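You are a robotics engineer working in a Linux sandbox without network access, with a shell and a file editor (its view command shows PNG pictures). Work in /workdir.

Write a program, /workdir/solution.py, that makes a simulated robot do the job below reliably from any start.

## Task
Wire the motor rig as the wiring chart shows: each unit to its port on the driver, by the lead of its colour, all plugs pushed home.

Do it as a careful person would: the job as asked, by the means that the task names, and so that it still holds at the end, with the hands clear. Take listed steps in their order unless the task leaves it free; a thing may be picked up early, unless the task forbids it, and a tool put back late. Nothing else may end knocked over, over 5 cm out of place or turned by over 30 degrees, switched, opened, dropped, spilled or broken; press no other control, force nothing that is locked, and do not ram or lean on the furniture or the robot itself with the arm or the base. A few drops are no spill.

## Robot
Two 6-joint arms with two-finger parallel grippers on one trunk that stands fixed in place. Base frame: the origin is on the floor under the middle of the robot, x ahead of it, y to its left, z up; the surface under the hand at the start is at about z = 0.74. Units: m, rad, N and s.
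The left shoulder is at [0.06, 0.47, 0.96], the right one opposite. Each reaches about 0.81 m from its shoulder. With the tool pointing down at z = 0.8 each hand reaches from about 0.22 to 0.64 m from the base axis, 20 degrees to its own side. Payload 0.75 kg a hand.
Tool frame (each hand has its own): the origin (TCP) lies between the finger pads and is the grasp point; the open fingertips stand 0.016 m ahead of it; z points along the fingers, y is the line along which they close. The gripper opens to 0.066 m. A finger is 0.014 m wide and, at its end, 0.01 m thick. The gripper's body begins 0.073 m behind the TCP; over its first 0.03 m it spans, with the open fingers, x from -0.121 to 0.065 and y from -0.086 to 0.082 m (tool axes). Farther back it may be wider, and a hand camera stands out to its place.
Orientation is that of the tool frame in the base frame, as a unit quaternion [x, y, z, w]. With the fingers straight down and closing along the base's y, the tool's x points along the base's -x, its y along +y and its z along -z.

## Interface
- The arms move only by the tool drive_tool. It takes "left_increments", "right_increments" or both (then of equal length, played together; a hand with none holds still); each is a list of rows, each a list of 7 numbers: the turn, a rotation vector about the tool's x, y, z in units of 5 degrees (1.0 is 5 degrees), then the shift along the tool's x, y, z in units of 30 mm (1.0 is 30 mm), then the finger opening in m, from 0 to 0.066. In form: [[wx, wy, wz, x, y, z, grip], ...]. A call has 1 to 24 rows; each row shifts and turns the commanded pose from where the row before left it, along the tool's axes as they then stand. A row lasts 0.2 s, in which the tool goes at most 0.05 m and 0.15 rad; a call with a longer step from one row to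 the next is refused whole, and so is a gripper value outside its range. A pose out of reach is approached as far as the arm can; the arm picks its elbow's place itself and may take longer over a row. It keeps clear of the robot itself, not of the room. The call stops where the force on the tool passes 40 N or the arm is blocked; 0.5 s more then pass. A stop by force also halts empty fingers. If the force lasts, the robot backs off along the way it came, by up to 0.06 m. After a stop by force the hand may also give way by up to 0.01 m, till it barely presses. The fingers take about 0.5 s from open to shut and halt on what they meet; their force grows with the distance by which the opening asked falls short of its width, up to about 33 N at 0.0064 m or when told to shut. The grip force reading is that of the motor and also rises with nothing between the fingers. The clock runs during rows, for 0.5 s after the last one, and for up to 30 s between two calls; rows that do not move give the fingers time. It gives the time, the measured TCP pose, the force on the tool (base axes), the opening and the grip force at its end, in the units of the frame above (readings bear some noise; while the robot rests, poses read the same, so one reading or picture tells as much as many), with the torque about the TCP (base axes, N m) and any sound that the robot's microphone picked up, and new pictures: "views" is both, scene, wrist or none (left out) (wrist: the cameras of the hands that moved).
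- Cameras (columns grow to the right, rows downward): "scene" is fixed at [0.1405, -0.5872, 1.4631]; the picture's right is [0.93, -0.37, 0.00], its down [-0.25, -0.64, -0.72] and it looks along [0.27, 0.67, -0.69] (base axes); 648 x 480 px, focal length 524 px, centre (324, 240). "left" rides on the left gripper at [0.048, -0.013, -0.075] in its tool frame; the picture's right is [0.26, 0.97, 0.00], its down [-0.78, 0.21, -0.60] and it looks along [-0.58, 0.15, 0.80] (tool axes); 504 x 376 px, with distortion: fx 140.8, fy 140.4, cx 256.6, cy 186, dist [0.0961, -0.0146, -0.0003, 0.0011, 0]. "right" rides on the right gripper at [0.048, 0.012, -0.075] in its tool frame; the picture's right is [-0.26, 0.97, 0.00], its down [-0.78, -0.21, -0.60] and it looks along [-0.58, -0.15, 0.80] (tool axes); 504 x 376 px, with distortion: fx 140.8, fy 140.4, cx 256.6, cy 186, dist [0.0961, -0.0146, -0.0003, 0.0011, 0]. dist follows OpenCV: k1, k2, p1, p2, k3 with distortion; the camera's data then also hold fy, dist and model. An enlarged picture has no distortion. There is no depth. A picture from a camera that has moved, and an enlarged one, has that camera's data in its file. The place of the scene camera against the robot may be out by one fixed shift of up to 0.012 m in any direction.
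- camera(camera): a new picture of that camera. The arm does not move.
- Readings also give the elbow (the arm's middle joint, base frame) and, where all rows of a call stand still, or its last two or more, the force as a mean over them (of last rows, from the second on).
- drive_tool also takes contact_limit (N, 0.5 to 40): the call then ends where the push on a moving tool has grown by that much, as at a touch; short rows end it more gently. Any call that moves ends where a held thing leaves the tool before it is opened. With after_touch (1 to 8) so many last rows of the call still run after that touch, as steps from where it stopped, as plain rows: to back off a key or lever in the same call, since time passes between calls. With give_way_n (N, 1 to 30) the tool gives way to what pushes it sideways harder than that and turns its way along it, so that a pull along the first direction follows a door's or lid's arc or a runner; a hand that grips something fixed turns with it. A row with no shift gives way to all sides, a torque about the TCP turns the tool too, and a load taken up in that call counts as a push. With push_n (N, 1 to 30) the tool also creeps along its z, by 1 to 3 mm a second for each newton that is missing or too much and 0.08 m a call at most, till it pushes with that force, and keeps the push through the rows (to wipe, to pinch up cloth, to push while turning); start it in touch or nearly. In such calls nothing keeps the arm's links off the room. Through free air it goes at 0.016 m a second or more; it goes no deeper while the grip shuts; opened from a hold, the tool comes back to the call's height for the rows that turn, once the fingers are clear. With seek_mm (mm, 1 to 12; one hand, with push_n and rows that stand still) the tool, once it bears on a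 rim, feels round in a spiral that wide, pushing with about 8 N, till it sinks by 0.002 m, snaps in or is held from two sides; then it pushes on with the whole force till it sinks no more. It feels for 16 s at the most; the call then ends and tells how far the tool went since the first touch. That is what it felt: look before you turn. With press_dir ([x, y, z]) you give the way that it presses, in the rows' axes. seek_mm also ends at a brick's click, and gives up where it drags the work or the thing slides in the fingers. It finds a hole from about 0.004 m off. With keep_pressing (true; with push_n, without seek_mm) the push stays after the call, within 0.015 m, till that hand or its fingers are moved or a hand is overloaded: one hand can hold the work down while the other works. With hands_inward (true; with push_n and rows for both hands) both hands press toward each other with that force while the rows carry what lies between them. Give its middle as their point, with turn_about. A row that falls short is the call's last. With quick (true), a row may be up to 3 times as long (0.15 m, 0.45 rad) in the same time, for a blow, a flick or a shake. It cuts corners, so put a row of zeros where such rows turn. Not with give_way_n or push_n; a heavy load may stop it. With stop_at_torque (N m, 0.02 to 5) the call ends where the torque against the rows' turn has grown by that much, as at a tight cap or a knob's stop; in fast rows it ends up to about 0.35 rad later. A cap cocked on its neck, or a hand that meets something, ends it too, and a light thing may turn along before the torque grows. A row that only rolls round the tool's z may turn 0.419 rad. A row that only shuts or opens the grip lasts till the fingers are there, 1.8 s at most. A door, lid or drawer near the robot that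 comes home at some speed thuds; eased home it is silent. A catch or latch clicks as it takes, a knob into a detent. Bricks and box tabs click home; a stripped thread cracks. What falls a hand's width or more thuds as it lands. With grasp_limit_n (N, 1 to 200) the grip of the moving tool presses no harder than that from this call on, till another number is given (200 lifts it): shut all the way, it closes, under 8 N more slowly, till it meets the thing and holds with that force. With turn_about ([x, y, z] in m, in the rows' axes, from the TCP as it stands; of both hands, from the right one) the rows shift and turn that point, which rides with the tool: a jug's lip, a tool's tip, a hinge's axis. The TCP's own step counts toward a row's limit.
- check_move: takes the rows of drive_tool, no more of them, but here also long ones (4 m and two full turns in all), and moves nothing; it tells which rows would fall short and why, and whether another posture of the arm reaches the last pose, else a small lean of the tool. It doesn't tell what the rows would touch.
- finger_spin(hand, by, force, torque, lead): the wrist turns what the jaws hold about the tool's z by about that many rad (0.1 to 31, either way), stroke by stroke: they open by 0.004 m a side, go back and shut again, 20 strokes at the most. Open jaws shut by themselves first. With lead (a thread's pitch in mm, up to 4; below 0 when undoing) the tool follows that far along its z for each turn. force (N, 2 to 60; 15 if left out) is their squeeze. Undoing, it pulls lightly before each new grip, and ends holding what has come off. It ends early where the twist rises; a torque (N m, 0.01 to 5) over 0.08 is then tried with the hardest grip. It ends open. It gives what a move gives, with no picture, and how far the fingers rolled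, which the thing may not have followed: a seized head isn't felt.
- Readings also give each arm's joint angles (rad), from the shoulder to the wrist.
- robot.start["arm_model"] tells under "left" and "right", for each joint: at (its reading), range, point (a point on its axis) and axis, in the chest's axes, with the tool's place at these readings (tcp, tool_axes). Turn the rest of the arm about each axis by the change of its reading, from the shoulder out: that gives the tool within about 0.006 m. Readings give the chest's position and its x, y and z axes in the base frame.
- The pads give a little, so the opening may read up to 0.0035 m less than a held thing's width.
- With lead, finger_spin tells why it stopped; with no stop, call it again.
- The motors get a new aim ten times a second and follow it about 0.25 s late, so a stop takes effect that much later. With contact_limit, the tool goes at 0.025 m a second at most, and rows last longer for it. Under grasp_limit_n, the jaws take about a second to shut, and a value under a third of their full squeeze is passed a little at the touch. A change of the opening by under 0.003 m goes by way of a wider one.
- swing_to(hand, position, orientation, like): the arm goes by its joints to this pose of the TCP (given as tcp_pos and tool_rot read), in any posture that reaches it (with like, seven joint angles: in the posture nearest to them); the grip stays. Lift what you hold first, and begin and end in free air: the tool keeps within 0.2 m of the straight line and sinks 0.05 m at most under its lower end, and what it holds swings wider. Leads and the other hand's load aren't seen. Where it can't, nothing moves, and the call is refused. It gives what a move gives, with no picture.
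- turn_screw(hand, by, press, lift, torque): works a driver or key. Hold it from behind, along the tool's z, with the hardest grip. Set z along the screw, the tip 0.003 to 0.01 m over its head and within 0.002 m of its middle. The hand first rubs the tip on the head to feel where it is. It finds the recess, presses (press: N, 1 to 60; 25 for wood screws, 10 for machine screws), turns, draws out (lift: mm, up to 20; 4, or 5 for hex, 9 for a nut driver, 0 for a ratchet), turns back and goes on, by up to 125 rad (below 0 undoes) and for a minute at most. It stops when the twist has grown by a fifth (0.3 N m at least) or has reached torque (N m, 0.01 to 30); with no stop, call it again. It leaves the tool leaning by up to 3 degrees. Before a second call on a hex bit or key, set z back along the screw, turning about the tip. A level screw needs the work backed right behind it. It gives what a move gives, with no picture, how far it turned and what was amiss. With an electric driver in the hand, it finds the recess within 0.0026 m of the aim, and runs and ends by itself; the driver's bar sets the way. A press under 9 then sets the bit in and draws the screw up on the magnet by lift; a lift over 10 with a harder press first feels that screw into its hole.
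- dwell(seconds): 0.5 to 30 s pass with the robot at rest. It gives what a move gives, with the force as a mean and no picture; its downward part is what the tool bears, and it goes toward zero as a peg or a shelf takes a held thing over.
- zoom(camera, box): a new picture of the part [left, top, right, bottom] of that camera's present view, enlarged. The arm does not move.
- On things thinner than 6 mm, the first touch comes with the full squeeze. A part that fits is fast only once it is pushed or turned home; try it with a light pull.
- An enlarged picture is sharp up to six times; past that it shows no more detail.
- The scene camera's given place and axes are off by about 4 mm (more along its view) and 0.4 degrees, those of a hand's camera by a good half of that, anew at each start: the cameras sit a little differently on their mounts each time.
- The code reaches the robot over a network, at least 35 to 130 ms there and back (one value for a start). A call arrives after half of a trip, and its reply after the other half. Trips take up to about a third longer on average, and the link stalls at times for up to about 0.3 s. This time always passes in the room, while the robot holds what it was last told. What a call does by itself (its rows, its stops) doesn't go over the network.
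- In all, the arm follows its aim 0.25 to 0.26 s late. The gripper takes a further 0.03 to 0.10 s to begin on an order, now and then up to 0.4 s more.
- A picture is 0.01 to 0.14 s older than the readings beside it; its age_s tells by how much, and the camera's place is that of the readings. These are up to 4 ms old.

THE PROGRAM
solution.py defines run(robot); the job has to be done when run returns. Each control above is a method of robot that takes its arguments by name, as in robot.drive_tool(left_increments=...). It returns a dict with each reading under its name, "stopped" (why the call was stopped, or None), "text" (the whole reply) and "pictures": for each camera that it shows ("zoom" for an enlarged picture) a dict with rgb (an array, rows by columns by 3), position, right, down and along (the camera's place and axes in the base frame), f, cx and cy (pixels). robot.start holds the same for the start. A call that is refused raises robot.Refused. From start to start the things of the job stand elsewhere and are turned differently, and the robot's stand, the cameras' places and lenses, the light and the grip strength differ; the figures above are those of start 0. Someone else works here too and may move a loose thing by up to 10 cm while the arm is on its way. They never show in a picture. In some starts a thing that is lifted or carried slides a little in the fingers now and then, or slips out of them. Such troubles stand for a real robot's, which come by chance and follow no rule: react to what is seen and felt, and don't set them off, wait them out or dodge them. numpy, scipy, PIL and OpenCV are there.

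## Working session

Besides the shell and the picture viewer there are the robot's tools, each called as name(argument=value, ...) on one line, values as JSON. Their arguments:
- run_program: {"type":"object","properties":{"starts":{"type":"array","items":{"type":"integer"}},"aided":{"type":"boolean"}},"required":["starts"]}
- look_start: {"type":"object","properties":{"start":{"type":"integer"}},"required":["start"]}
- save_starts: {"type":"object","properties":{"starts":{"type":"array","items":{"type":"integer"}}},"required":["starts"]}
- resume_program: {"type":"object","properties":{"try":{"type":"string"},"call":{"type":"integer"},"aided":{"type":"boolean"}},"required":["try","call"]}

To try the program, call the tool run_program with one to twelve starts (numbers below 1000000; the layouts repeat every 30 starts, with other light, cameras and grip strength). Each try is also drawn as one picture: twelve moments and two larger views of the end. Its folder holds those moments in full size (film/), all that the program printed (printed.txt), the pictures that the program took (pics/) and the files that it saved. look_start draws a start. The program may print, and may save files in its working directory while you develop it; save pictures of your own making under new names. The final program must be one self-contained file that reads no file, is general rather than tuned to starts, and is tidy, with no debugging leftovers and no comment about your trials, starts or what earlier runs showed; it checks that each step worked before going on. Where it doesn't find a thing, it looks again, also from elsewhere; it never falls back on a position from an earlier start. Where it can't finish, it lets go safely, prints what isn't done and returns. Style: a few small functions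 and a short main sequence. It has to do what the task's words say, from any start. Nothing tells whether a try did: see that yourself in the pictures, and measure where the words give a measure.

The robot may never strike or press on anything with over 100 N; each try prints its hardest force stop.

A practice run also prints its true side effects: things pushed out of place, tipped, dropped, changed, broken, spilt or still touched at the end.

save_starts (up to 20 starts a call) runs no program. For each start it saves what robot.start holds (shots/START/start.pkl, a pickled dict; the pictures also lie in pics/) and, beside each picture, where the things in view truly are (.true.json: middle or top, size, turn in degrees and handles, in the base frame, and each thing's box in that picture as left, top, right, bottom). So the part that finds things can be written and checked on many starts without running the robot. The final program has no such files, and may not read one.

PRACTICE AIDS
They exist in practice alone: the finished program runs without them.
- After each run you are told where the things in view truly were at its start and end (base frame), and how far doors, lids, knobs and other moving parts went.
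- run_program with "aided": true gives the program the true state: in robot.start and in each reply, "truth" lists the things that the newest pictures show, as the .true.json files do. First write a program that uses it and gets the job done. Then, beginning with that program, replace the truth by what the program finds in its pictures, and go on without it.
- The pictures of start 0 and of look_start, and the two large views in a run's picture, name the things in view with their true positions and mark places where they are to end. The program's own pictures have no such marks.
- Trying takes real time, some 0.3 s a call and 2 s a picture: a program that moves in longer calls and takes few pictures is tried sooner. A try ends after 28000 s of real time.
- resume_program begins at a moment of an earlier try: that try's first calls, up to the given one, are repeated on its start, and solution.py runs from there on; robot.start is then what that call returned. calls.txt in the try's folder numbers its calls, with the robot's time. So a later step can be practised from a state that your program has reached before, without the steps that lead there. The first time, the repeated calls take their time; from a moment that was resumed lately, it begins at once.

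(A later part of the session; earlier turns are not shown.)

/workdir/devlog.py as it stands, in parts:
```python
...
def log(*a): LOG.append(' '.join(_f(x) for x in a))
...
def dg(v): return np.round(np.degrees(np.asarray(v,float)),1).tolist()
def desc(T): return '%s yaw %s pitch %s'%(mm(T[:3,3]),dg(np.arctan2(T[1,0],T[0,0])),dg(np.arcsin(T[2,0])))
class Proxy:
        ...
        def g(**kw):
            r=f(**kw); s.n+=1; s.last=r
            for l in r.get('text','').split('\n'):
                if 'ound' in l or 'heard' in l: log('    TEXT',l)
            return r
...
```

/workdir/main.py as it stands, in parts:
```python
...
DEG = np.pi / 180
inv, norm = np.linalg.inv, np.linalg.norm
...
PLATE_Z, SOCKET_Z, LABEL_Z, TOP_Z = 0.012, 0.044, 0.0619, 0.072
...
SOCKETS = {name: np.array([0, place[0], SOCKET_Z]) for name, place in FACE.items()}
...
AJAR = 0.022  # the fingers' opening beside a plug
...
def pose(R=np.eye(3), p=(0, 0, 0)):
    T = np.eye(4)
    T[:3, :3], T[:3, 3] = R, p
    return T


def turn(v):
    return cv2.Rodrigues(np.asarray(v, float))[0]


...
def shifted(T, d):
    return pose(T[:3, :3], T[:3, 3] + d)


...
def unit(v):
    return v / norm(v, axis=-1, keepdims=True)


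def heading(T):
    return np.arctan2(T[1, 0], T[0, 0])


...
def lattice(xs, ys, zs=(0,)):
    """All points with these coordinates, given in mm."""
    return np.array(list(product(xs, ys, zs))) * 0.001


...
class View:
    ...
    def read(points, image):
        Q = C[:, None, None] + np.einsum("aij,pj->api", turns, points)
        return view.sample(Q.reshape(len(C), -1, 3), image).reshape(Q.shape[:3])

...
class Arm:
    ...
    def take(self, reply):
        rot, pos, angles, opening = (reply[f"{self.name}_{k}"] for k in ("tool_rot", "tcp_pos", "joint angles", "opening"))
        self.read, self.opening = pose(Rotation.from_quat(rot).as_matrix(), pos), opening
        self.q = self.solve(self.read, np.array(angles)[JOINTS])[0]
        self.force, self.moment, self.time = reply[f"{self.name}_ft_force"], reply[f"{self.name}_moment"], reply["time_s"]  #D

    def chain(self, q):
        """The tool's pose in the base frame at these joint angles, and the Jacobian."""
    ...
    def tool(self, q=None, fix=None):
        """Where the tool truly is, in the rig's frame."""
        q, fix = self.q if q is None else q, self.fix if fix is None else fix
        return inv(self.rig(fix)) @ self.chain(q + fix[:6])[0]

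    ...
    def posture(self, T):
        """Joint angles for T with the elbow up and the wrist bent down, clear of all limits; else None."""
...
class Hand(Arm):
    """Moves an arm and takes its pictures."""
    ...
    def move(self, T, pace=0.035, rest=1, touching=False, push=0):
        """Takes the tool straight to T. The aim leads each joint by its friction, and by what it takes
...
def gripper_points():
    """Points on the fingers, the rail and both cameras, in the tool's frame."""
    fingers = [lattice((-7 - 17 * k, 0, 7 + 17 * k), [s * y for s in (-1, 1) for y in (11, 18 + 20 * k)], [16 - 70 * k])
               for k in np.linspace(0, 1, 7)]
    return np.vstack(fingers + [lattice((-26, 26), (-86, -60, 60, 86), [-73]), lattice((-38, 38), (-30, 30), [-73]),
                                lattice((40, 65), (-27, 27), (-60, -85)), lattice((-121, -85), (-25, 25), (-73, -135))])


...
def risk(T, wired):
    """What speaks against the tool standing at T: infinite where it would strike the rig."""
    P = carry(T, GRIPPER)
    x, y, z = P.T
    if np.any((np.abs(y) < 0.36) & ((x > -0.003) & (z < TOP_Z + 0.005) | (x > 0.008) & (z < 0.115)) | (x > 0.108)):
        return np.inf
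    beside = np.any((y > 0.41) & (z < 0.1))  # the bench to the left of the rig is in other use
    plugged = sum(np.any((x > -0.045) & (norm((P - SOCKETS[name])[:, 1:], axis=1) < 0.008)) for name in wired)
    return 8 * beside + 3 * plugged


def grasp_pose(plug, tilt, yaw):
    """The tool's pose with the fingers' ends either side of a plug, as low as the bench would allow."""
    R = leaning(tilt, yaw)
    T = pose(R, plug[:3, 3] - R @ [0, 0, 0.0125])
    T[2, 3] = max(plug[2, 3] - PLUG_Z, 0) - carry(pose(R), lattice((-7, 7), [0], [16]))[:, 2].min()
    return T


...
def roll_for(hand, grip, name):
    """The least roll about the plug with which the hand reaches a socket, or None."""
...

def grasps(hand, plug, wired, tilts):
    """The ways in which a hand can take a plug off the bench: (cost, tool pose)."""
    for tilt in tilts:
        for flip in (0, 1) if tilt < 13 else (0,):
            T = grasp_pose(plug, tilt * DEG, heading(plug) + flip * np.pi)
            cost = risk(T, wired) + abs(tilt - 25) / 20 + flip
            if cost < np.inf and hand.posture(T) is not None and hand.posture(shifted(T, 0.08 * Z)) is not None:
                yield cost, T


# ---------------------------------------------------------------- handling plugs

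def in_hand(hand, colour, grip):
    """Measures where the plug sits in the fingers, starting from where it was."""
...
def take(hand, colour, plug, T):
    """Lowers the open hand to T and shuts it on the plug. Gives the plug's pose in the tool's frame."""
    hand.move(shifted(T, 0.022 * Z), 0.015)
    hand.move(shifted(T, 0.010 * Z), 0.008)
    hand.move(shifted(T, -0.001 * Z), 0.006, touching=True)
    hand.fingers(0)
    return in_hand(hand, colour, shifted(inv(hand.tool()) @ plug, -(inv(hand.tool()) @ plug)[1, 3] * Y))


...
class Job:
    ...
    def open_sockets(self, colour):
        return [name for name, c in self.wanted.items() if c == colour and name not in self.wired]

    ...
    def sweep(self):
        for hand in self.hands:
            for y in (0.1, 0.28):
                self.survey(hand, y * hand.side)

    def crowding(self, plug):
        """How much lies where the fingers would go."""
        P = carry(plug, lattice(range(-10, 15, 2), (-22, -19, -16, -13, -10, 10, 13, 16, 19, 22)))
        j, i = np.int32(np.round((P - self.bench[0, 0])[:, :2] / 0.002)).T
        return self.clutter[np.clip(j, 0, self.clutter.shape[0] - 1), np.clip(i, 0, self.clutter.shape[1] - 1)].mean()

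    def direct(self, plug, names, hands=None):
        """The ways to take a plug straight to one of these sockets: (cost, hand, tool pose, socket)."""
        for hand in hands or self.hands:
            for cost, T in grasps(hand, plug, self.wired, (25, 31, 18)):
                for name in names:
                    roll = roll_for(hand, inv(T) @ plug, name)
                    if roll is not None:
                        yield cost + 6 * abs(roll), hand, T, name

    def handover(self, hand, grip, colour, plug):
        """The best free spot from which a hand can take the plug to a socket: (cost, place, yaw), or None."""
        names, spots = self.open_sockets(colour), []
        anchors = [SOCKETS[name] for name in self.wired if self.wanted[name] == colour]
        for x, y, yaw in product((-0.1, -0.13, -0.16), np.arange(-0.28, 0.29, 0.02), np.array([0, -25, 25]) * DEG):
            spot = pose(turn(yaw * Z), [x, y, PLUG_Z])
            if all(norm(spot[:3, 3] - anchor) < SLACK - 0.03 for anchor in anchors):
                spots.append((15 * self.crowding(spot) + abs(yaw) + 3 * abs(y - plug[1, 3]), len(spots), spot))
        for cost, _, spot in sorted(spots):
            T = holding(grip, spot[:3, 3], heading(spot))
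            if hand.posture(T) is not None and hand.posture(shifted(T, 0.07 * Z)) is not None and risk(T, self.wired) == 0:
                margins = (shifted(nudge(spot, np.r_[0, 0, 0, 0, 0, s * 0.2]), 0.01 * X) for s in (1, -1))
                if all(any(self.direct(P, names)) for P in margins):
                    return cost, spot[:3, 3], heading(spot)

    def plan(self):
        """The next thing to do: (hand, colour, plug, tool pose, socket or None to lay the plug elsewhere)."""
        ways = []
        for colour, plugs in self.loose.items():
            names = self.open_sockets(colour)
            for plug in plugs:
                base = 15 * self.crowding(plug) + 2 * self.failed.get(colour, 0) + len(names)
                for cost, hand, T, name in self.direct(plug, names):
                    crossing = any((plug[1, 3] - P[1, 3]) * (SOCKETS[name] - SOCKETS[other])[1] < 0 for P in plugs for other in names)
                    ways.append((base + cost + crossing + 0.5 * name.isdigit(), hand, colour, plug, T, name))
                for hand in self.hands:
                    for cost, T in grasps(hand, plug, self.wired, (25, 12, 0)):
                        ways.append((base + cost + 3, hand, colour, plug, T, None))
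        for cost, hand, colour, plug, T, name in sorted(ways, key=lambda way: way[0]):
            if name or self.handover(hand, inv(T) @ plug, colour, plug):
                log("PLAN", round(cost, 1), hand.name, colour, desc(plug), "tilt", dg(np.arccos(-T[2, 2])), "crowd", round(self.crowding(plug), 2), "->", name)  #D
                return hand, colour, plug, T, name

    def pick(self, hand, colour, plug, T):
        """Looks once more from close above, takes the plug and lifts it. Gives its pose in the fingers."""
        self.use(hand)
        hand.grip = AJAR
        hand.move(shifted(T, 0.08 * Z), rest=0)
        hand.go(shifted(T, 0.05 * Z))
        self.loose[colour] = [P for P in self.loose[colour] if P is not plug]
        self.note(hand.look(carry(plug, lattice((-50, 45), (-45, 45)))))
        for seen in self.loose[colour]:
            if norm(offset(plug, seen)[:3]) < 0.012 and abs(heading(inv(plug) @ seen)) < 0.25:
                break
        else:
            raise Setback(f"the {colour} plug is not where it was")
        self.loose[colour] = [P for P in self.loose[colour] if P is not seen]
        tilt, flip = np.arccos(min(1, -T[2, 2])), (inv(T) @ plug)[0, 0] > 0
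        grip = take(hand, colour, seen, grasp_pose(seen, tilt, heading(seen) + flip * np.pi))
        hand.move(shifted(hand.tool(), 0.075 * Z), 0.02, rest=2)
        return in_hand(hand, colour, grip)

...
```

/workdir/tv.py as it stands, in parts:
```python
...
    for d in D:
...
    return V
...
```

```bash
    def view(s,hand,v):
        v.marks=[];v.n=s.robot.n;v.hand=hand.name;v.tag=sys._getframe(2).f_code.co_name;v.toolT=hand.tool(v.q);v.time=hand.time;s.views.append(v)
        log('    look',v.n,v.tag,round(v.f))
    def mark(s,v,T): v.marks.append(T)
    def move(s,h,start,q,speed,touching,push,rest,n):
        s.moves.append(dict(hand=h.name,start=start,goal=q,q=h.q,lead=h.lead(),speed=speed,touching=touching,push=push,rest=rest,n=n,tau=-h.chain(h.q)[1].T@np.r_[h.force,h.moment],fr=h.friction.copy(),tag=sys._getframe(2).f_code.co_name))
    def wrap(s,main):
        s.globals=main.__globals__
        def run(robot):
            try: main(robot)
            except Exception:
                log(traceback.format_exc());print(traceback.format_exc()[-600:])
            finally:
                log('== end call',s.robot.n,'real',round(time.time()-s.t0),'cpu',round(time.process_time()-s.c0))
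                open('log.txt','w').write('\n'.join(LOG)+'\n')
                pickle.dump([{k:x for k,x in v.__dict__.items() if k!='rgb'} for v in s.views],open('views.pkl','wb'))
                pickle.dump(s.moves,open('moves.pkl','wb'));pickle.dump(s.points,open('points.pkl','wb'))
                print('real',round(time.time()-s.t0),'setbacks',sum(l.startswith('SETBACK') for l in LOG))
        return run
DEV=Dev()
EOF
cat > build.py <<'EOF'
import sys
s=open('/workdir/main.py').read()
if len(sys.argv)>1 and sys.argv[1]=='final':
    s=''.join(l for l in s.splitlines(True) if not l.rstrip().endswith('#D'))
else:
    s=s.replace('from devlog import',"import sys; sys.path.insert(0,'/workdir')\nfrom devlog import")
open('/workdir/solution.py','w').write(s)
EOF
cat > tv.py <<'EOF'
import sys,pickle,cv2,numpy as np,glob,os
sys.path.insert(0,'/workdir')
import main
def rd(r): return r if '/' in r else sorted(glob.glob(f'/workdir/runs/{r}*'))[-1]
def load(run,want=None):
    run=rd(run);V={}
    D=pickle.load(open(run+'/views.pkl','rb'))
    for d in D:
        if want is not None and not want(d): continue
        v=main.View.__new__(main.View);v.__dict__.update(d)
        v.rgb=cv2.imread(f"{run}/pics/{d['n']:03d}_zoom.png")[...,::-1].copy();V[d['n']]=v
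    return V
def sheet(ims,cols=3,name='a',scale=1):
    ims=[cv2.resize(i,(int(504*scale),int(376*scale)),interpolation=cv2.INTER_AREA) for i in ims]
    ims+=[np.zeros_like(ims[0])]*(-len(ims)%cols)
    cv2.imwrite(f'/workdir/v/{name}.png',np.vstack([np.hstack(ims[i:i+cols]) for i in range(0,len(ims),cols)])[...,::-1])
def show(v,marks=True):
    im=np.uint8(255*(v.rgb/255)**0.8)
    for T in v.marks if marks else []:
        for prof in(main.BODY,main.RELIEF): cv2.polylines(im,[np.int32(main.outline(v,T,prof,10)[2]*16)],True,(0,255,0),1,cv2.LINE_AA,4)
    im=np.ascontiguousarray(im[::-1,::-1])
    cv2.putText(im,f'{v.n} {v.hand} {v.tag} {v.time}',(3,18),0,0.6,(0,255,255),2);return im
if __name__=='__main__':
    V=load(sys.argv[1],lambda d:eval(sys.argv[2],{},d))
    sheet([show(v) for v in V.values()][:36],int(sys.argv[3]) if len(sys.argv)>3 else 3,scale=float(sys.argv[4]) if len(sys.argv)>4 else 1)
EOF
cat > t_reach.py <<'EOF'
import pickle,time
from main import *
class R: start=pickle.load(open('shots/0/start.pkl','rb'))
for nm in('left','right'):
    H=Hand(R,nm);H.fix[12:14]=0.52,0.0
    print(H.q.round(2),H.posture(H.tool()).round(2))
    for tilt in(18,25,31):
        plug=pose(p=[-0.1,0,0.006]);G=inv(grasp_pose(plug,tilt*DEG,0))@plug
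        print(tilt,[(n,None if (r:=roll_for(H,G,n)) is None else round(r/DEG)) for n in SOCKETS])
    t=time.time()
    for yaw in(0,45,90,135,180,-135,-90,-45):
        print('%4d'%yaw,' | '.join(''.join((lambda g:'.' if not g else str(round(np.degrees(np.arccos(min(1,-min(g,key=lambda a:a[0])[1][2,2])))/10)))(list(grasps(H,pose(turn(yaw*DEG*Z),[x,y,0.006]),[],(25,31,18,12,0)))) for y in np.arange(0.4,-0.41,-0.04)) for x in(-0.03,-0.06,-0.12,-0.2)))
    print(time.time()-t)
EOF
python3 t_reach.py
```

```text
[0.68 0.03 1.51 0.   1.62 0.68] [0.68 0.03 1.51 0.   1.62 0.68]
18 [('BATTERY', 0), ('BASE', 0), ('ELBOW', 0), ('1', 0), ('2', 0), ('3', -6), ('4', -18), ('5', None), ('6', None), ('WRIST', None), ('GRIP', None), ('LAMP', None)]
25 [('BATTERY', 0), ('BASE', 0), ('ELBOW', 0), ('1', 0), ('2', 0), ('3', 0), ('4', -12), ('5', None), ('6', None), ('WRIST', None), ('GRIP', None), ('LAMP', None)]
31 [('BATTERY', 0), ('BASE', 0), ('ELBOW', 0), ('1', 0), ('2', 0), ('3', 0), ('4', -6), ('5', -18), ('6', None), ('WRIST', None), ('GRIP', None), ('LAMP', None)]
   0 2.333333333.......... | 22333333333.......... | 112333333333......... | 0022333333333........
  45 ..................... | 333333333............ | 33333333330.......... | 333333333330.........
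  90 0.................... | 0.................... | 333333332101......... | 3333333333101........
 135 0.................... | 0.................... | 333311111101......... | 3320111132101........
 180 0.................... | 0.................... | 03333333310.......... | 133333333320.........
-135 ..................... | 211.................. | 33033333333.......... | 3303333333333........
 -90 33................... | 33................... | 3113333333333........ | 3113333333333........
 -45 333.................. | 3333333333333........ | 22022223333333....... | 100111223333333......
18.744439601898193
[1.07 0.39 0.97 0.   1.79 1.07] [1.07 0.39 0.97 0.   1.79 1.07]
18 [('BATTERY', None), ('BASE', None), ('ELBOW', None), ('1', None), ('2', None), ('3', 18), ('4', 6), ('5', 0), ('6', 0), ('WRIST', 0), ('GRIP', 0), ('LAMP', 0)]
25 [('BATTERY', None), ('BASE', None), ('ELBOW', None), ('1', None), ('2', None), ('3', 12), ('4', 0), ('5', 0), ('6', 0), ('WRIST', 0), ('GRIP', 0), ('LAMP', 0)]
31 [('BATTERY', None), ('BASE', None), ('ELBOW', None), ('1', None), ('2', 18), ('3', 6), ('4', 0), ('5', 0), ('6', 0), ('WRIST', 0), ('GRIP', 0), ('LAMP', 0)]
   0 ..........333333333.2 | ..........33333333322 | .........333333333211 | ........3333333332200
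  45 ..................333 | ........3333333333333 | .......33333332222222 | ......333333322111101
  90 ...................33 | ...................33 | ........3333333333333 | ......333333333333333
 135 ..................... | ..................112 | ..........33333333333 | ........3333333333333
 180 ....................0 | ....................0 | ..........01333333330 | .........023333333331
-135 ....................0 | ....................0 | .........101111113333 | ........1012311110233
 -90 ....................0 | ....................0 | .........101233333333 | ........1013333333333
 -45 ..................... | ............333333333 | ..........03333333333 | .........033333333333
8.078903675079346
```

```bash
cd /workdir && python3 - <<'EOF'
s=open('main.py').read()
s=s.replace("lattice((-121, -85), (-25, 25), (-73, -135))","lattice((-121, -100, -80), (-25, 0, 25), (-90, -135))")
s=s.replace("lattice((-26, 26), (-86, -60, 60, 86), [-73])","lattice((-26, 0, 26), (-86, -65, -45, 45, 65, 86), [-73])")
s=s.replace('''    if np.any((np.abs(y) < 0.36) & ((x > -0.003) & (z < TOP_Z + 0.005) | (x > 0.008) & (z < 0.115)) | (x > 0.108)):
        return np.inf''','''    top = np.where(x < 0.008, TOP_Z + 0.005, np.where(np.abs(y) < 0.14, 0.088, 0.114))
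    if np.any((np.abs(y) < 0.36) & (x > -0.003) & (z < top) | (x > 0.108)):
        return np.inf''')
a=s.index("def grasps(");b=s.index("# ---------------------------------------------------------------- handling plugs")
s=s[:a]+'''def grasps(hand, plug, wired, tilts, twists):
    """The ways in which a hand can take a plug off the bench: (cost, tool pose, the plug's pose once gripped).
    Twisted fingers turn the plug as they shut; at a twist of 180 degrees they hold it back to front."""
    for tilt, twist in product(tilts, twists):
        T = grasp_pose(plug, tilt * DEG, heading(plug) + twist * DEG)
        askew = (twist + 90) % 180 - 90
        cost = risk(T, wired) + abs(tilt - 25) / 20 + abs(askew) / 20 + (twist != askew)
        if cost < np.inf and hand.posture(T) is not None and hand.posture(shifted(T, 0.08 * Z)) is not None:
            yield cost, T, gripped(T, plug)


def gripped(T, plug):
    """The pose, in the tool's frame, that a plug takes when the fingers shut on it."""
    place, axis = (inv(T) @ plug)[:3, 3] * [1, 0, 1], unit(T[:3, :3].T @ plug[:3, 0] * [1, 0, 1])
    return pose(np.c_[axis, Y, np.cross(axis, Y)], place)


'''+s[b:]
s=s.replace('''            for cost, T in grasps(hand, plug, self.wired, (25, 31, 18)):
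                for name in names:
                    roll = roll_for(hand, inv(T) @ plug, name)''','''            for cost, T, grip in grasps(hand, plug, self.wired, (25, 31, 18), twists):
                for name in names:
                    roll = roll_for(hand, grip, name)''').replace("def direct(self, plug, names, hands=None):","def direct(self, plug, names, twists=(0, -25, 25)):").replace("for hand in hands or self.hands:","for hand in self.hands:")
s=s.replace("if all(any(self.direct(P, names)) for P in margins):","if all(any(self.direct(P, names, [0])) for P in margins):")
a=s.index("    def plan(self):");b=s.index("    def pick(self")
s=s[:a]+'''    def ways(self, colour, plug):
        """What can be done with a plug, cheapest first: (cost, hand, tool pose, socket or None to lay it elsewhere)."""
        names = self.open_sockets(colour)
        ways = []
        for cost, hand, T, name in self.direct(plug, names):
            crossing = any((plug[1, 3] - P[1, 3]) * (SOCKETS[name] - SOCKETS[other])[1] < 0 for P in self.loose[colour] for other in names)
            ways.append((cost + crossing + 0.5 * name.isdigit(), hand, T, name))
        if all(way[0] > 3 for way in ways):
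            for hand in self.hands:
                found = sorted(grasps(hand, plug, self.wired, (25, 12, 0), (0, -30, 30, 150, 180, 210)), key=lambda g: g[0])
                for cost, T, grip in found[:2]:
                    if self.handover(hand, grip, colour, plug):
                        ways.append((cost + 3, hand, T, None))
                        break
        return sorted(ways, key=lambda way: way[0])

    def plan(self):
        """The next thing to do: (hand, colour, plug, tool pose, socket or None), or None."""
        plugs = [(15 * self.crowding(plug) + 2 * self.failed.get(colour, 0) + len(self.open_sockets(colour)), colour, plug)
                 for colour, plugs in self.loose.items() for plug in plugs]
        least, best = np.inf, None
        for base, colour, plug in sorted(plugs, key=lambda p: p[0]):
            for cost, hand, T, name in self.ways(colour, plug)[:1] if base < least else ():
                if base + cost < least:
                    least, best = base + cost, (hand, colour, plug, T, name)
        if best:  #D
            log("PLAN", round(least, 1), best[0].name, best[1], desc(best[2]), "tilt", dg(np.arccos(min(1, -best[3][2, 2]))), "twist", dg(heading(inv(best[2]) @ best[3] @ pose(turn(np.pi * Y)))), "crowd", round(self.crowding(best[2]), 2), "->", best[4])  #D
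        return best

'''+s[b:]
s=s.replace('''        hand.grip = AJAR
        hand.move(shifted(T, 0.08 * Z), rest=0)''','''        hand.grip = AJAR + 0.024 * abs(T[:3, 1] @ plug[:3, 0])
        hand.move(shifted(T, 0.08 * Z), rest=0)''')
s=s.replace('''        tilt, flip = np.arccos(min(1, -T[2, 2])), (inv(T) @ plug)[0, 0] > 0
        grip = take(hand, colour, seen, grasp_pose(seen, tilt, heading(seen) + flip * np.pi))''','''        tilt, yaw = np.arccos(min(1, -T[2, 2])), np.arctan2(-T[0, 1], T[1, 1])
        grip = take(hand, colour, seen, grasp_pose(seen, tilt, yaw + heading(seen) - heading(plug)))''')
s=s.replace("    return in_hand(hand, colour, shifted(inv(hand.tool()) @ plug, -(inv(hand.tool()) @ plug)[1, 3] * Y))","    return in_hand(hand, colour, gripped(hand.tool(), plug))")
open('main.py','w').write(s)
s=open('t_reach.py').read()
s=s.replace("[],(25,31,18,12,0))","[],(25,12,0),(0,-30,30,150,180,210))").replace("for nm in('left','right')","for nm in('left',)").replace("(-0.03,-0.06,-0.12,-0.2)","(-0.02,-0.035,-0.05,-0.065)").replace("0.4,-0.41,-0.04","0.4,-0.1,-0.04")
open('t_reach.py','w').write(s)
EOF
python3 t_reach.py | tail -9; python3 build.py
```

```text
   0 13333333333.. | 113333333333. | 113333333333. | 113333333333.
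  45 3333333333... | 3333333333... | 3333333333... | 33333333333..
  90 33........... | 333.......... | 333...330333. | 333333330333.
 135 33.33333333.. | 333133333333. | 333333333333. | 333333333333.
 180 03333333333.. | 013333333333. | 013333333333. | 013333333333.
-135 3333333333... | 3333333333... | 3333333333... | 33333333333..
 -90 33........... | 333.......... | 333...330333. | 333333330333.
 -45 33.33333333.. | 333133333333. | 333333333333. | 333333333333.
12.763317108154297
```

run_program(starts=[0])

```text
start 0: the program ran to its end; ended at 1016 s after 856 calls; force stops 0; side effects: none; picture: runs/013_start0/film.png
truly, at the start (base frame, m): red lead middle [0.305, 0.22, 0.744]; red plug middle [0.416, 0.227, 0.746], turned -97.0 degrees; red plug middle [0.41, 0.183, 0.746], turned -98.0 degrees; yellow lead middle [0.313, 0.02, 0.743]; yellow plug middle [0.423, 0.003, 0.746], turned -110.0 degrees; yellow plug middle [0.408, -0.038, 0.746], turned -110.0 degrees; blue lead middle [0.359, 0.267, 0.743]; blue plug middle [0.446, 0.337, 0.746], turned -63.0 degrees; blue plug middle [0.466, 0.298, 0.746], turned -63.0 degrees; orange lead middle [0.281, -0.262, 0.743]; orange plug middle [0.381, -0.212, 0.746], turned -75.0 degrees; orange plug middle [0.392, -0.255, 0.746], turned -75.0 degrees; white lead middle [0.339, 0.133, 0.743]; white plug middle [0.449, 0.123, 0.746], turned -106.0 degrees; white plug middle [0.437, 0.081, 0.746], turned -106.0 degrees; green lead middle [0.232, -0.102, 0.742]
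truly, at the end (base frame, m): red lead middle [0.411, 0.225, 0.752]; red plug middle [0.505, 0.33, 0.784], turned -89.0 degrees; red plug middle [0.496, 0.116, 0.746], turned -85.0 degrees; yellow lead middle [0.42, 0.144, 0.756]; yellow plug middle [0.505, 0.26, 0.784], turned -89.0 degrees; yellow plug middle [0.504, 0.04, 0.784], turned -89.0 degrees; blue lead middle [0.407, 0.155, 0.773]; blue plug middle [0.503, 0.081, 0.786], turned -93.0 degrees; blue plug middle [0.506, 0.19, 0.785], turned -90.0 degrees; orange lead middle [0.422, -0.078, 0.762]; orange plug middle [0.505, -0.04, 0.784], turned -90.0 degrees; orange plug middle [0.506, -0.15, 0.785], turned -91.0 degrees; white lead middle [0.395, -0.111, 0.758]; white plug middle [0.422, 0.054, 0.751], turned -31.0 degrees; white plug middle [0.506, -0.22, 0.784], turned -89.0 degrees; green lead middle [0.414, -0.185, 0.764]
wired: ['BATTERY', '1', 'WRIST', '5', 'LAMP', '6', 'BASE', 'ELBOW', '3', 'GRIP', '2']
real 1834 setbacks 19
```

```bash
cd /workdir; grep -v "^    " runs/013_start0/log.txt | grep -v "in hand\|  push" | cut -c1-150 | head -130
```

```text
rig left 0.89
rig left [ 0.5141  0.0112  0.7416 -0.0078] [-0.2, 0.1, 0.1, 2.7, -0.9, 2.1] [1.1, 0.0, 1.1] [0.1, -0.1, -0.0]
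rig right 0.95
rig right [ 0.5313  0.0171  0.7407 -0.0045] [0.1, 0.2, -0.3, -1.3, -2.0, -0.9] [-0.3, 0.1, -0.6] [0.1, -0.0, -0.0]
== call 29 t 51.3 real 78 cpu 17 wired 
PLAN 2 left red [-104.5, 206.5, 6.0] yaw -6.7 pitch 0.4 tilt 25 twist 0 crowd 0 -> BATTERY
  lined up BATTERY [-2.7, -1.4, -0.4]
  lined up BATTERY [-2.9, -1.3, -0.6]
  lined up BATTERY [-4.1, -0.4, -0.7]
  seated red BATTERY [-13.6, 309.7, 43.5] yaw 0.8 pitch 1.9 1 1
== call 72 t 96 real 167 cpu 21 wired BATTERY
PLAN 1.8 left red [-104.8, 161.9, 6.0] yaw -46.5 pitch 0.4 tilt 18 twist -0 crowd 0 -> 1
  lined up 1 [-2.9, 0.5, -1.0]
  lined up 1 [-3.4, -1.2, -0.1]
  lined up 1 [-3.6, -0.1, -0.4]
  seated red 1 [-13.3, 100.0, 43.7] yaw -0.1 pitch 1.3 1 1
== call 115 t 142.9 real 260 cpu 27 wired BATTERY 1
PLAN 2 right orange [-128.4, -274.7, 6.0] yaw 15.2 pitch 0.7 tilt 25 twist 0 crowd 0 -> WRIST
  lined up WRIST [-3.6, 1.0, -0.6]
  lined up WRIST [-4.0, -0.6, -0.5]
  seated orange WRIST [-13.4, -170.0, 44.0] yaw -0.2 pitch 0.0 1 0.96
== call 154 t 187.4 real 338 cpu 31 wired BATTERY 1 WRIST
PLAN 1.5 right orange [-110.4, -231.6, 6.0] yaw -100.8 pitch 0.5 tilt 25 twist 0 crowd 0 -> 5
  lined up 5 [-2.7, -1.2, -0.8]
  lined up 5 [-3.7, -0.6, -0.6]
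  seated orange 5 [-13.6, -59.7, 44.2] yaw -0.3 pitch -0.9 1 0.91
== call 192 t 229.6 real 416 cpu 35 wired BATTERY 1 WRIST 5
PLAN 2.1 right green [-181.1, -153.1, 5.8] yaw -4.7 pitch -0.3 tilt 25 twist 0 crowd 0.01 -> LAMP
  lined up LAMP [-5.1, 1.1, -1.4]
  lined up LAMP [-4.7, 0.9, -0.6]
  lined up LAMP [-4.5, 1.4, -1.4]
  lined up LAMP [-4.4, 0.7, -0.5]
  seated green LAMP [-13.5, -309.7, 44.0] yaw -0.6 pitch -0.0 1 1
== call 238 t 275.6 real 499 cpu 39 wired BATTERY 1 WRIST 5 LAMP
PLAN 1.5 right green [-166.6, -104.0, 5.9] yaw 78.1 pitch -0.0 tilt 25 twist -0 crowd 0 -> 6
  lined up 6 [-2.3, 0.5, -0.5]
  seated green 6 [-13.5, -99.9, 43.9] yaw -0.3 pitch 0.7 1 1
== call 271 t 314.3 real 564 cpu 42 wired BATTERY 1 WRIST 5 LAMP 6
PLAN 2 left yellow [-98.2, -16.7, 6.0] yaw -19.9 pitch 0.0 tilt 25 twist -0 crowd 0 -> BASE
  lined up BASE [-2.8, -0.9, 0.8]
  lined up BASE [-4.1, 0.2, 0.4]
  seated yellow BASE [-13.4, 239.8, 43.8] yaw 0.7 pitch 0.9 1 1
== call 309 t 359.6 real 641 cpu 49 wired BATTERY 1 WRIST 5 LAMP 6 BASE
PLAN 1.5 left yellow [-112.7, -35.9, 6.0] yaw -76.1 pitch 0.0 tilt 25 twist -0 crowd 0 -> 3
STOPPED stopped in row 4 (left hand): the held thing left the tool; the commanded pose is now the measured one [0.8, 0.3, 1.8]
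SETBACK the left arm was stopped
== call 323 t 381.8 real 666 cpu 51 wired BATTERY 1 WRIST 5 LAMP 6 BASE
PLAN 3.5 left yellow [-112.7, -35.7, 5.9] yaw -76.8 pitch 0.0 tilt 25 twist -0 crowd 0 -> 3
  lined up 3 [-3.0, 0.4, -1.6]
  lined up 3 [-3.4, 0.3, -1.8]
  lined up 3 [-3.2, -0.4, -1.7]
  lined up 3 [-3.2, 0.5, -2.1]
  lined up 3 [-4.0, 0.0, -1.6]
SETBACK the pin does not come to rest before socket 3
== call 367 t 429.9 real 755 cpu 55 wired BATTERY 1 WRIST 5 LAMP 6 BASE
PLAN 3.8 left white [-70.4, 103.5, 5.9] yaw -14.6 pitch -0.0 tilt 31 twist 0 crowd 0.07 -> 4
SETBACK the white plug is not seen in the fingers
== call 381 t 449.3 real 793 cpu 59 wired BATTERY 1 WRIST 5 LAMP 6 BASE
PLAN 3 left blue [-54.6, 278.3, 6.0] yaw 29.4 pitch -0.6 tilt 25 twist -0 crowd 0.07 -> ELBOW
  lined up ELBOW [-3.9, -0.6, -0.4]
  seated blue ELBOW [-13.5, 170.2, 43.8] yaw -0.5 pitch 1.0 1 1
== call 413 t 484.1 real 872 cpu 64 wired BATTERY 1 WRIST 5 LAMP 6 BASE ELBOW
PLAN 1.6 left blue [-71.2, 319.1, 5.9] yaw 26.2 pitch -0.6 tilt 25 twist -0 crowd 0.01 -> 2
  lined up 2 [-4.0, 1.7, -2.1]
  lined up 2 [-3.4, 0.8, -1.3]
  lined up 2 [-3.6, 1.1, -0.6]
  lined up 2 [-4.4, 1.2, -2.4]
  lined up 2 [-4.5, 1.6, -2.4]
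SETBACK the pin does not come to rest before socket 2
== call 457 t 530 real 967 cpu 68 wired BATTERY 1 WRIST 5 LAMP 6 BASE ELBOW
PLAN 5.5 left yellow [-32.9, 25.9, 6.0] yaw -47.4 pitch -0.1 tilt 25 twist -0 crowd 0 -> 3
  lined up 3 [-2.9, 0.3, -0.9]
  lined up 3 [-3.0, 0.2, -0.7]
  seated yellow 3 [-13.1, 20.3, 44.0] yaw -0.9 pitch 0.1 0.99 0.94
== call 496 t 574.8 real 1030 cpu 75 wired BATTERY 1 WRIST 5 LAMP 6 BASE ELBOW 3
PLAN 7.1 left white [-71.0, 87.0, 6.0] yaw -35.4 pitch -0.0 tilt 31 twist 0 crowd 0.16 -> 4
SETBACK the white plug is not seen in the fingers
== call 510 t 593.8 real 1056 cpu 78 wired BATTERY 1 WRIST 5 LAMP 6 BASE ELBOW 3
PLAN 9.4 left white [-83.4, 59.2, 6.0] yaw -20.0 pitch -0.3 tilt 31 twist -0.1 crowd 0.1 -> 4
SETBACK the white plug is not seen in the fingers
== call 532 t 620.5 real 1101 cpu 84 wired BATTERY 1 WRIST 5 LAMP 6 BASE ELBOW 3
PLAN 9.3 left blue [-47.3, 85.1, 6.0] yaw -35.7 pitch -0.6 tilt 31 twist 25.2 crowd 0.29 -> 2
STOPPED stopped in row 4 (left hand): the held thing left the tool; the commanded pose is now the measured one [-0.6, 0.9, 1.7]
SETBACK the left arm was stopped
== call 546 t 638.1 real 1134 cpu 86 wired BATTERY 1 WRIST 5 LAMP 6 BASE ELBOW 3
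PLAN 9.1 left blue [-46.3, 72.0, 6.0] yaw -32.8 pitch -0.1 tilt 31 twist 25 crowd 0.14 -> 2
STOPPED stopped in row 4 (left hand): the held thing left the tool; the commanded pose is now the measured one [-0.8, -0.2, 1.9]
SETBACK the left arm was stopped
== call 559 t 654.8 real 1163 cpu 89 wired BATTERY 1 WRIST 5 LAMP 6 BASE ELBOW 3
PLAN 11.1 left white [-36.2, -19.2, 6.0] yaw -38.9 pitch -0.1 tilt 31 twist 25 crowd 0 -> 4
  lined up 4 [-4.1, 1.1, -4.7]
  lined up 4 [-3.8, 0.0, -3.7]
  lined up 4 [-3.3, 0.4, -6.5]
  lined up 4 [-4.7, 1.3, -5.6]
  lined up 4 [-4.7, 2.0, -4.3]
SETBACK the pin does not come to rest before socket 4
== call 603 t 703.4 real 1266 cpu 97 wired BATTERY 1 WRIST 5 LAMP 6 BASE ELBOW 3
PLAN 13.8 left white [-23.0, -21.0, 5.9] yaw -23.5 pitch -1.2 tilt 31 twist 0 crowd 0 -> 4
  lined up 4 [-4.0, 1.9, -8.3]
  lined up 4 [-3.8, 2.0, -3.2]
  lined up 4 [-3.5, 1.9, -6.5]
  lined up 4 [-3.1, 0.6, -5.1]
  lined up 4 [-3.6, 1.9, -6.5]
SETBACK the pin does not come to rest before socket 4
== call 647 t 751.4 real 1381 cpu 104 wired BATTERY 1 WRIST 5 LAMP 6 BASE ELBOW 3
PLAN 13.6 right white [-25.3, -22.8, 5.9] yaw -22.8 pitch -0.8 tilt 31 twist 25.2 crowd 0 -> GRIP
  lined up GRIP [-4.7, 1.4, -1.7]
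  lined up GRIP [-5.3, 1.4, -0.7]
  lined up GRIP [-4.3, 0.1, -1.5]
  lined up GRIP [-4.6, 0.2, -1.5]
  lined up GRIP [-3.2, -0.6, -0.9]
  seated white GRIP [-13.1, -240.1, 43.4] yaw 0.3 pitch 2.7 1 1
== call 701 t 807.6 real 1486 cpu 108 wired BATTERY 1 WRIST 5 LAMP 6 BASE ELBOW 3 GRIP
PLAN 11.4 left blue [-42.0, 81.6, 5.9] yaw -38.8 pitch -0.7 tilt 25 twist 25.1 crowd 0.18 -> 2
STOPPED stopped in row 2 (left hand): the held thing left the tool; the commanded pose is now the measured one [0.2, -0.4, 1.6]
SETBACK the left arm was stopped
== call 714 t 827.5 real 1520 cpu 110 wired BATTERY 1 WRIST 5 LAMP 6 BASE ELBOW 3 GRIP
PLAN 13.4 left blue [-41.9, 80.2, 5.9] yaw -34.9 pitch -0.6 tilt 25 twist 25.1 crowd 0.18 -> 2
SETBACK the fingers do not hold the blue plug alone
== call 726 t 843.3 real 1547 cpu 111 wired BATTERY 1 WRIST 5 LAMP 6 BASE ELBOW 3 GRIP
PLAN 15.5 left blue [-45.2, 81.3, 5.9] yaw -31.7 pitch -0.3 tilt 25 twist 25 crowd 0.18 -> 2
  lined up 2 [-2.7, -0.4, -0.2]
  seated blue 2 [-13.6, 59.7, 43.7] yaw 0.9 pitch 1.3 1 1
== call 759 t 875.7 real 1614 cpu 115 wired BATTERY 1 WRIST 5 LAMP 6 BASE ELBOW 3 GRIP 2
PLAN 20.5 left white [-35.2, 64.2, 5.9] yaw 41.0 pitch -0.9 tilt 31 twist -25.2 crowd 0.3 -> 4
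SETBACK the fingers do not hold the white plug alone
== call 771 t 891 real 1638 cpu 116 wired BATTERY 1 WRIST 5 LAMP 6 BASE ELBOW 3 GRIP 2
PLAN 18 left white [-37.0, 59.4, 5.9] yaw 37.4 pitch -0.9 tilt 31 twist -25.2 crowd 0.2 -> 4
SETBACK the white plug is not seen in the fingers
== call 785 t 908.3 real 1671 cpu 119 wired BATTERY 1 WRIST 5 LAMP 6 BASE ELBOW 3 GRIP 2
```

View /workdir/runs/013_start0/film.png

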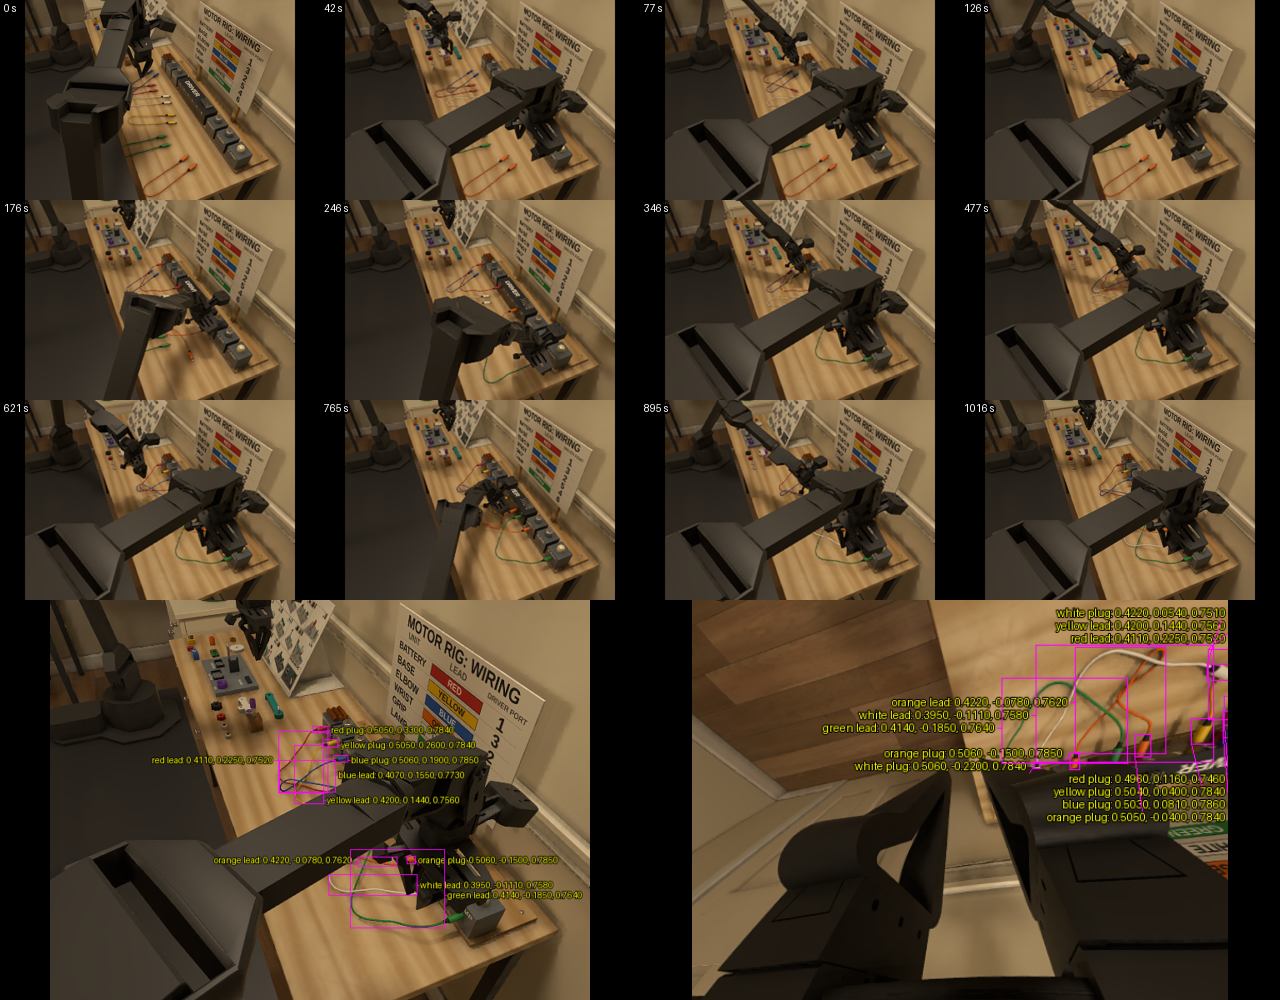

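```bash
cd /workdir && cat > t_fr.py <<'EOF'
import pickle,sys,glob
from main import *
import matplotlib; 
EOF
python3 -c "import matplotlib" 2>&1; cat > t_fr.py <<'EOF'
import pickle,sys,glob,tv
from main import *
np.set_printoptions(linewidth=170,suppress=True,precision=1)
M=pickle.load(open(tv.rd(sys.argv[1])+'/moves.pkl','rb'))
class R: start=pickle.load(open('shots/0/start.pkl','rb'))
for nm in('left','right'):
    H=Hand(R,nm);D=[m for m in M if m['hand']==nm]
    L=np.array([m['lead'] for m in D]);Tq=np.array([m['tau'] for m in D]);Q=np.array([m['q'] for m in D]);S=np.array([m['speed'] for m in D])
    ok=np.array([m['rest']>0 for m in D])&(Q[:,4]>0.4)
    print(nm,len(D),'K',[(round(np.polyfit(L[ok,j],Tq[ok,j],1)[0]),round(np.corrcoef(L[ok,j],Tq[ok,j])[0,1],2)) for j in range(6)])
    free=np.array([not m['touching'] and m['rest']>0 for m in D])
    rho=np.array([norm((H.chain(q)[0][:3,3]-H.chain(q)[0][:3,2]*0.2-H.points[1])[:2]) for q in Q])
    dq=np.array([m['q']-m['start'] for m in D]);rest=np.array([m['rest'] for m in D])
    for j in range(6):
        for sg in(-1,1):
            out=[]
            for lo,hi in((0.2,0.4),(0.4,0.47),(0.47,0.53),(0.53,0.57),(0.57,0.62)):
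                k=free&(S[:,j]*sg>0.003)&(dq[:,j]*sg>0.002)&(rho>lo)&(rho<hi)&(Q[:,4]>0.3)
                out.append('%6.1f±%3.1f(%3d)'%(1000*L[k,j].mean(),1000*L[k,j].std(),k.sum()) if k.sum()>1 else ' '*15)
            print(j,'%+d'%sg,' '.join(out))
EOF
python3 t_fr.py 013; sed -n '/call 323/,/call 367/p' runs/013_start0/log.txt | cut -c1-190 | head -50
```

```text
Traceback (most recent call last):
  File "<string>", line 1, in <module>
    import matplotlib
ModuleNotFoundError: No module named 'matplotlib'
left 350 K [(123, np.float64(0.75)), (31, np.float64(0.41)), (100, np.float64(0.62)), (25, np.float64(0.55)), (1, np.float64(0.0)), (0, np.float64(-0.07))]
0 -1   -3.9±4.3( 23)   -2.3±2.9( 12)   -1.9±1.9( 32)   -2.4±1.0( 32)   -2.2±1.2( 20)
0 +1    0.6±3.1(  7)    1.6±2.7( 22)    2.5±2.1( 26)    1.7±1.7( 28)    2.9±0.2(  3)
1 -1  -20.8±7.3( 19)  -27.4±7.6( 18)  -33.8±8.3( 21)  -46.4±5.5( 21)                
1 +1    7.7±4.1( 26)    5.3±4.9( 23)    6.7±5.4( 64)   -1.7±4.4( 45)   -6.2±5.3( 16)
2 -1   -8.9±5.3( 21)  -14.4±9.0( 22)  -15.0±10.4( 40)  -13.1±9.5( 40)   -6.9±8.0( 22)
2 +1    5.6±8.1( 23)   -4.4±6.6( 14)    5.0±9.2( 33)    8.3±6.6( 22)                
3 -1   -9.7±10.6( 16)    7.2±10.4( 17)   -6.3±5.3( 37)   -5.4±4.3( 28)                
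3 +1   -2.3±8.8( 26)    2.1±5.7( 23)    1.8±7.2( 44)    2.3±3.4( 35)    0.4±3.5( 19)
4 -1   -2.2±9.6( 20)    4.5±10.1( 18)   -2.0±7.8( 41)   -1.3±4.7( 24)                
4 +1    3.1±8.4( 20)   10.3±7.6( 24)    7.2±7.6( 39)    8.9±6.4( 40)    3.7±4.8( 21)
5 -1   -2.3±10.4( 28)   -6.0±8.6( 20)   -4.5±9.3( 47)   -5.3±6.6( 38)   -0.2±3.8( 21)
5 +1    3.3±12.9( 17)   -7.7±11.9( 23)    4.7±7.4( 35)    4.6±7.5( 29)    3.3±7.4(  2)
right 181 K [(117, np.float64(0.84)), (21, np.float64(0.4)), (94, np.float64(0.5)), (12, np.float64(0.36)), (51, np.float64(0.42)), (0, np.float64(-0.05))]
0 -1    0.3±4.7( 24)    0.5±1.5( 16)   -3.8±2.4( 11)   -2.1±1.2(  7)                
0 +1    6.8±3.1(  9)    3.7±2.1(  9)    4.6±0.2(  3)    4.2±2.4( 19)    5.0±0.9(  2)
1 -1  -26.5±8.1( 18)  -32.3±6.3(  5)  -35.4±2.0(  2)  -47.9±7.3( 15)                
1 +1   11.6±3.3( 18)    5.7±5.6( 23)    9.5±2.4( 15)   -0.0±8.1( 19)   -5.0±4.4(  8)
2 -1   -7.1±3.1( 15)   -1.1±6.0( 21)   -2.0±4.1( 12)   -7.2±8.9( 22)   -0.8±16.0(  3)
2 +1    8.3±6.0( 20)   12.4±2.3(  4)    9.4±2.2(  3)    4.4±7.8(  9)    7.4±6.9(  3)
3 -1  -31.3±17.5( 13)   -9.5±6.9(  7)  -11.2±0.8(  4)  -16.6±4.7( 20)  -22.2±3.5(  7)
3 +1  -14.5±10.5( 13)  -13.7±13.3( 10)   -9.4±4.7(  9)   -7.7±3.8( 12)                
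4 -1    0.2±3.6( 16)   -4.6±6.8(  9)    1.0±4.9(  5)   -7.1±4.2( 13)   -8.4±5.7(  8)
4 +1    8.6±2.1( 17)    7.3±3.3( 17)    2.0±4.3( 10)    3.5±7.9( 20)                
5 -1   13.0±8.0( 22)   20.4±13.5( 17)    2.8±4.5( 12)    3.4±3.4( 12)   14.5±1.5(  3)
5 +1   24.9±18.1( 14)    5.8±5.7(  9)    7.4±1.2(  5)   12.6±5.2( 20)   19.8±5.1(  6)
== call 323 t 381.8 real 666 cpu 51 wired BATTERY 1 WRIST 5 LAMP 6 BASE
PLAN 3.5 left yellow [-112.7, -35.7, 5.9] yaw -76.8 pitch 0.0 tilt 25 twist -0 crowd 0 -> 3
    move l [66.9, 4.6, -90.3] to [-113.9, -30.6, 97.5] left [3.1, -1.4, 5.1] [0.1, -0.3, 0.2] F [1.5, -2.4, 1.5]
    move l [3.1, -1.4, -24.9] to [-113.9, -30.6, 67.5] left [-1.9, 2.7, -0.4] [0.7, 0.4, -0.0] F [-1.2, 2.0, 1.2]
    look 326 pick 367
    spot yellow [-113.5, -32.9, 5.5] yaw -77.5 pitch -1.0 1 0.99
    move l [-2.6, 5.5, -28.4] to [-114.7, -27.8, 39.5] left [2.6, -1.2, 5.6] [0.0, -0.5, -0.2] F [0.5, -1.1, 1.6]
    move l [2.6, -1.2, -6.4] to [-114.7, -27.8, 27.5] left [-1.5, 1.6, -0.7] [0.4, 0.3, 0.0] F [-5.1, 4.0, 0.3]
    move l [-1.5, 1.6, -11.7] to [-114.7, -27.8, 16.5] left [1.6, -2.0, 3.3] [-0.3, -0.4, 0.2] F [0.3, -0.9, 3.4]
    look 331 in_hand 790
  in hand 0.0105 [-5.2, -1.0, 11.4] [0.3, 23.7] 0.95
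    move l [0.0, 0.0, 75.0] to [-115.7, -25.5, 88.1] left [0.7, -1.2, 5.0] [-0.4, -0.4, -0.0] F [-0.2, 1.0, -2.9]
    look 333 in_hand 776
  in hand 0.0105 [-4.8, -1.1, 10.8] [0.3, 23.9] 0.87
    move l [68.5, 45.4, 18.9] to [-47.8, 21.1, 102.0] left [0.1, -1.9, 2.2] [-0.0, -0.1, -0.3] F [-5.0, 7.4, 0.7]
    look 335 <genexpr> 573
    register 0 [1, 0, 5] 5.5 moved [0.0, 0.0, 0.0] [0.0, 0.0, 0.0] chi 0
    look 336 <genexpr> 458
    register 3 [1, 2, 5] 5.5 moved [-0.0, 0.1, 0.3] [0.0, -0.0, -0.0] chi 0.3
    look 337 in_hand 774
  in hand 0.0105 [-5.5, -0.9, 12.0] [-0.2, 23.4] 0.97
    move l [-9.9, -2.2, -47.2] to [-57.9, 20.9, 52.8] left [0.4, -3.0, 3.7] [-0.4, -0.1, -0.2] F [0.5, -0.3, 0.8]
    move l [10.4, -3.0, 3.7] to [-47.9, 20.9, 52.8] left [-0.4, 0.1, 0.6] [-0.1, -0.1, -0.3] F [-5.2, 7.6, 0.6]
    look 340 in_hand 778
  in hand 0.0105 [-5.5, -0.9, 11.9] [-0.1, 23.4] 0.99
    move l [5.7, 0.1, 0.6] to [-41.8, 20.9, 52.8] left [0.2, -0.8, 2.0] [0.0, 0.0, -0.5] F [-4.8, 7.4, 1.2]
    move l [5.2, -0.8, 2.0] to [-36.8, 20.9, 52.8] left [-0.1, -0.3, 1.4] [-0.1, -0.3, -0.1] F [-7.0, 7.6, 0.6]
  lined up 3 [-3.0, 0.4, -1.6]
    move l [-21.1, -0.3, 1.4] to [-57.8, 20.9, 52.8] left [1.0, -2.5, 4.5] [-0.3, -0.4, -0.1] F [5.2, -7.2, -2.4]
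    move l [11.0, -2.5, 4.5] to [-47.8, 20.9, 52.8] left [-0.5, -1.4, 2.1] [0.0, -0.1, 0.0] F [-5.1, 7.6, 1.4]
    look 345 in_hand 776
  in hand 0.0105 [-5.5, -0.9, 11.9] [-0.0, 23.3] 0.97
    move l [5.5, -1.4, 2.1] to [-41.8, 20.9, 52.8] left [-0.5, -1.2, 1.2] [0.1, -0.1, -0.1] F [-6.3, 6.7, 0.8]
    move l [4.5, -1.2, 1.2] to [-36.8, 20.9, 52.8] left [0.4, -0.4, 1.8] [0.1, -0.0, 0.0] F [-6.5, 7.5, 0.4]
  lined up 3 [-3.4, 0.3, -1.8]
    move l [-20.6, -0.4, 1.8] to [-57.8, 20.9, 52.8] left [-0.1, -1.3, 2.7] [-0.3, -0.5, 0.1] F [6.1, -7.3, -2.9]
    move l [9.9, -1.3, 2.7] to [-47.8, 20.9, 52.8] left [0.1, 0.4, 1.0] [-0.1, 0.2, -0.1] F [-5.2, 6.3, 1.2]
    look 350 in_hand 776
  in hand 0.0105 [-5.5, -0.9, 11.9] [-0.0, 23.4] 0.97
    move l [6.2, 0.4, 0.9] to [-41.7, 20.9, 52.7] left [-0.2, -0.3, 0.4] [-0.2, 0.3, -0.1] F [-5.6, 7.3, 1.2]
    move l [4.8, -0.3, 0.4] to [-36.7, 20.9, 52.7] left [0.2, 0.4, 1.6] [-0.3, -0.2, 0.0] F [-5.0, 8.0, 0.8]
  lined up 3 [-3.2, -0.4, -1.7]
    move l [-20.8, 0.4, 1.6] to [-57.7, 20.9, 52.7] left [1.3, -1.3, 4.0] [-0.5, -0.2, -0.1] F [6.3, -8.2, -2.4]
    move l [11.3, -1.3, 4.0] to [-47.7, 20.9, 52.7] left [0.3, -1.3, 2.7] [-0.4, -0.2, 0.0] F [-4.7, 6.7, 0.0]
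    look 355 in_hand 774
  in hand 0.0105 [-5.3, -0.9, 11.7] [0.0, 23.4] 0.96
    move l [6.4, -1.3, 2.6] to [-41.6, 20.9, 52.6] left [0.4, -0.4, 2.2] [0.1, -0.4, -0.0] F [-5.5, 6.9, 0.6]
    move l [5.4, -0.4, 2.2] to [-36.6, 20.9, 52.6] left [0.2, -0.5, 2.0] [-0.3, -0.2, 0.0] F [-5.1, 7.7, 1.2]
  lined up 3 [-3.2, 0.5, -2.1]
    move l [-20.8, -0.5, 2.0] to [-57.6, 20.9, 52.6] left [0.4, -1.7, 3.8] [-0.3, -0.3, -0.1] F [5.8, -6.8, -2.3]
```

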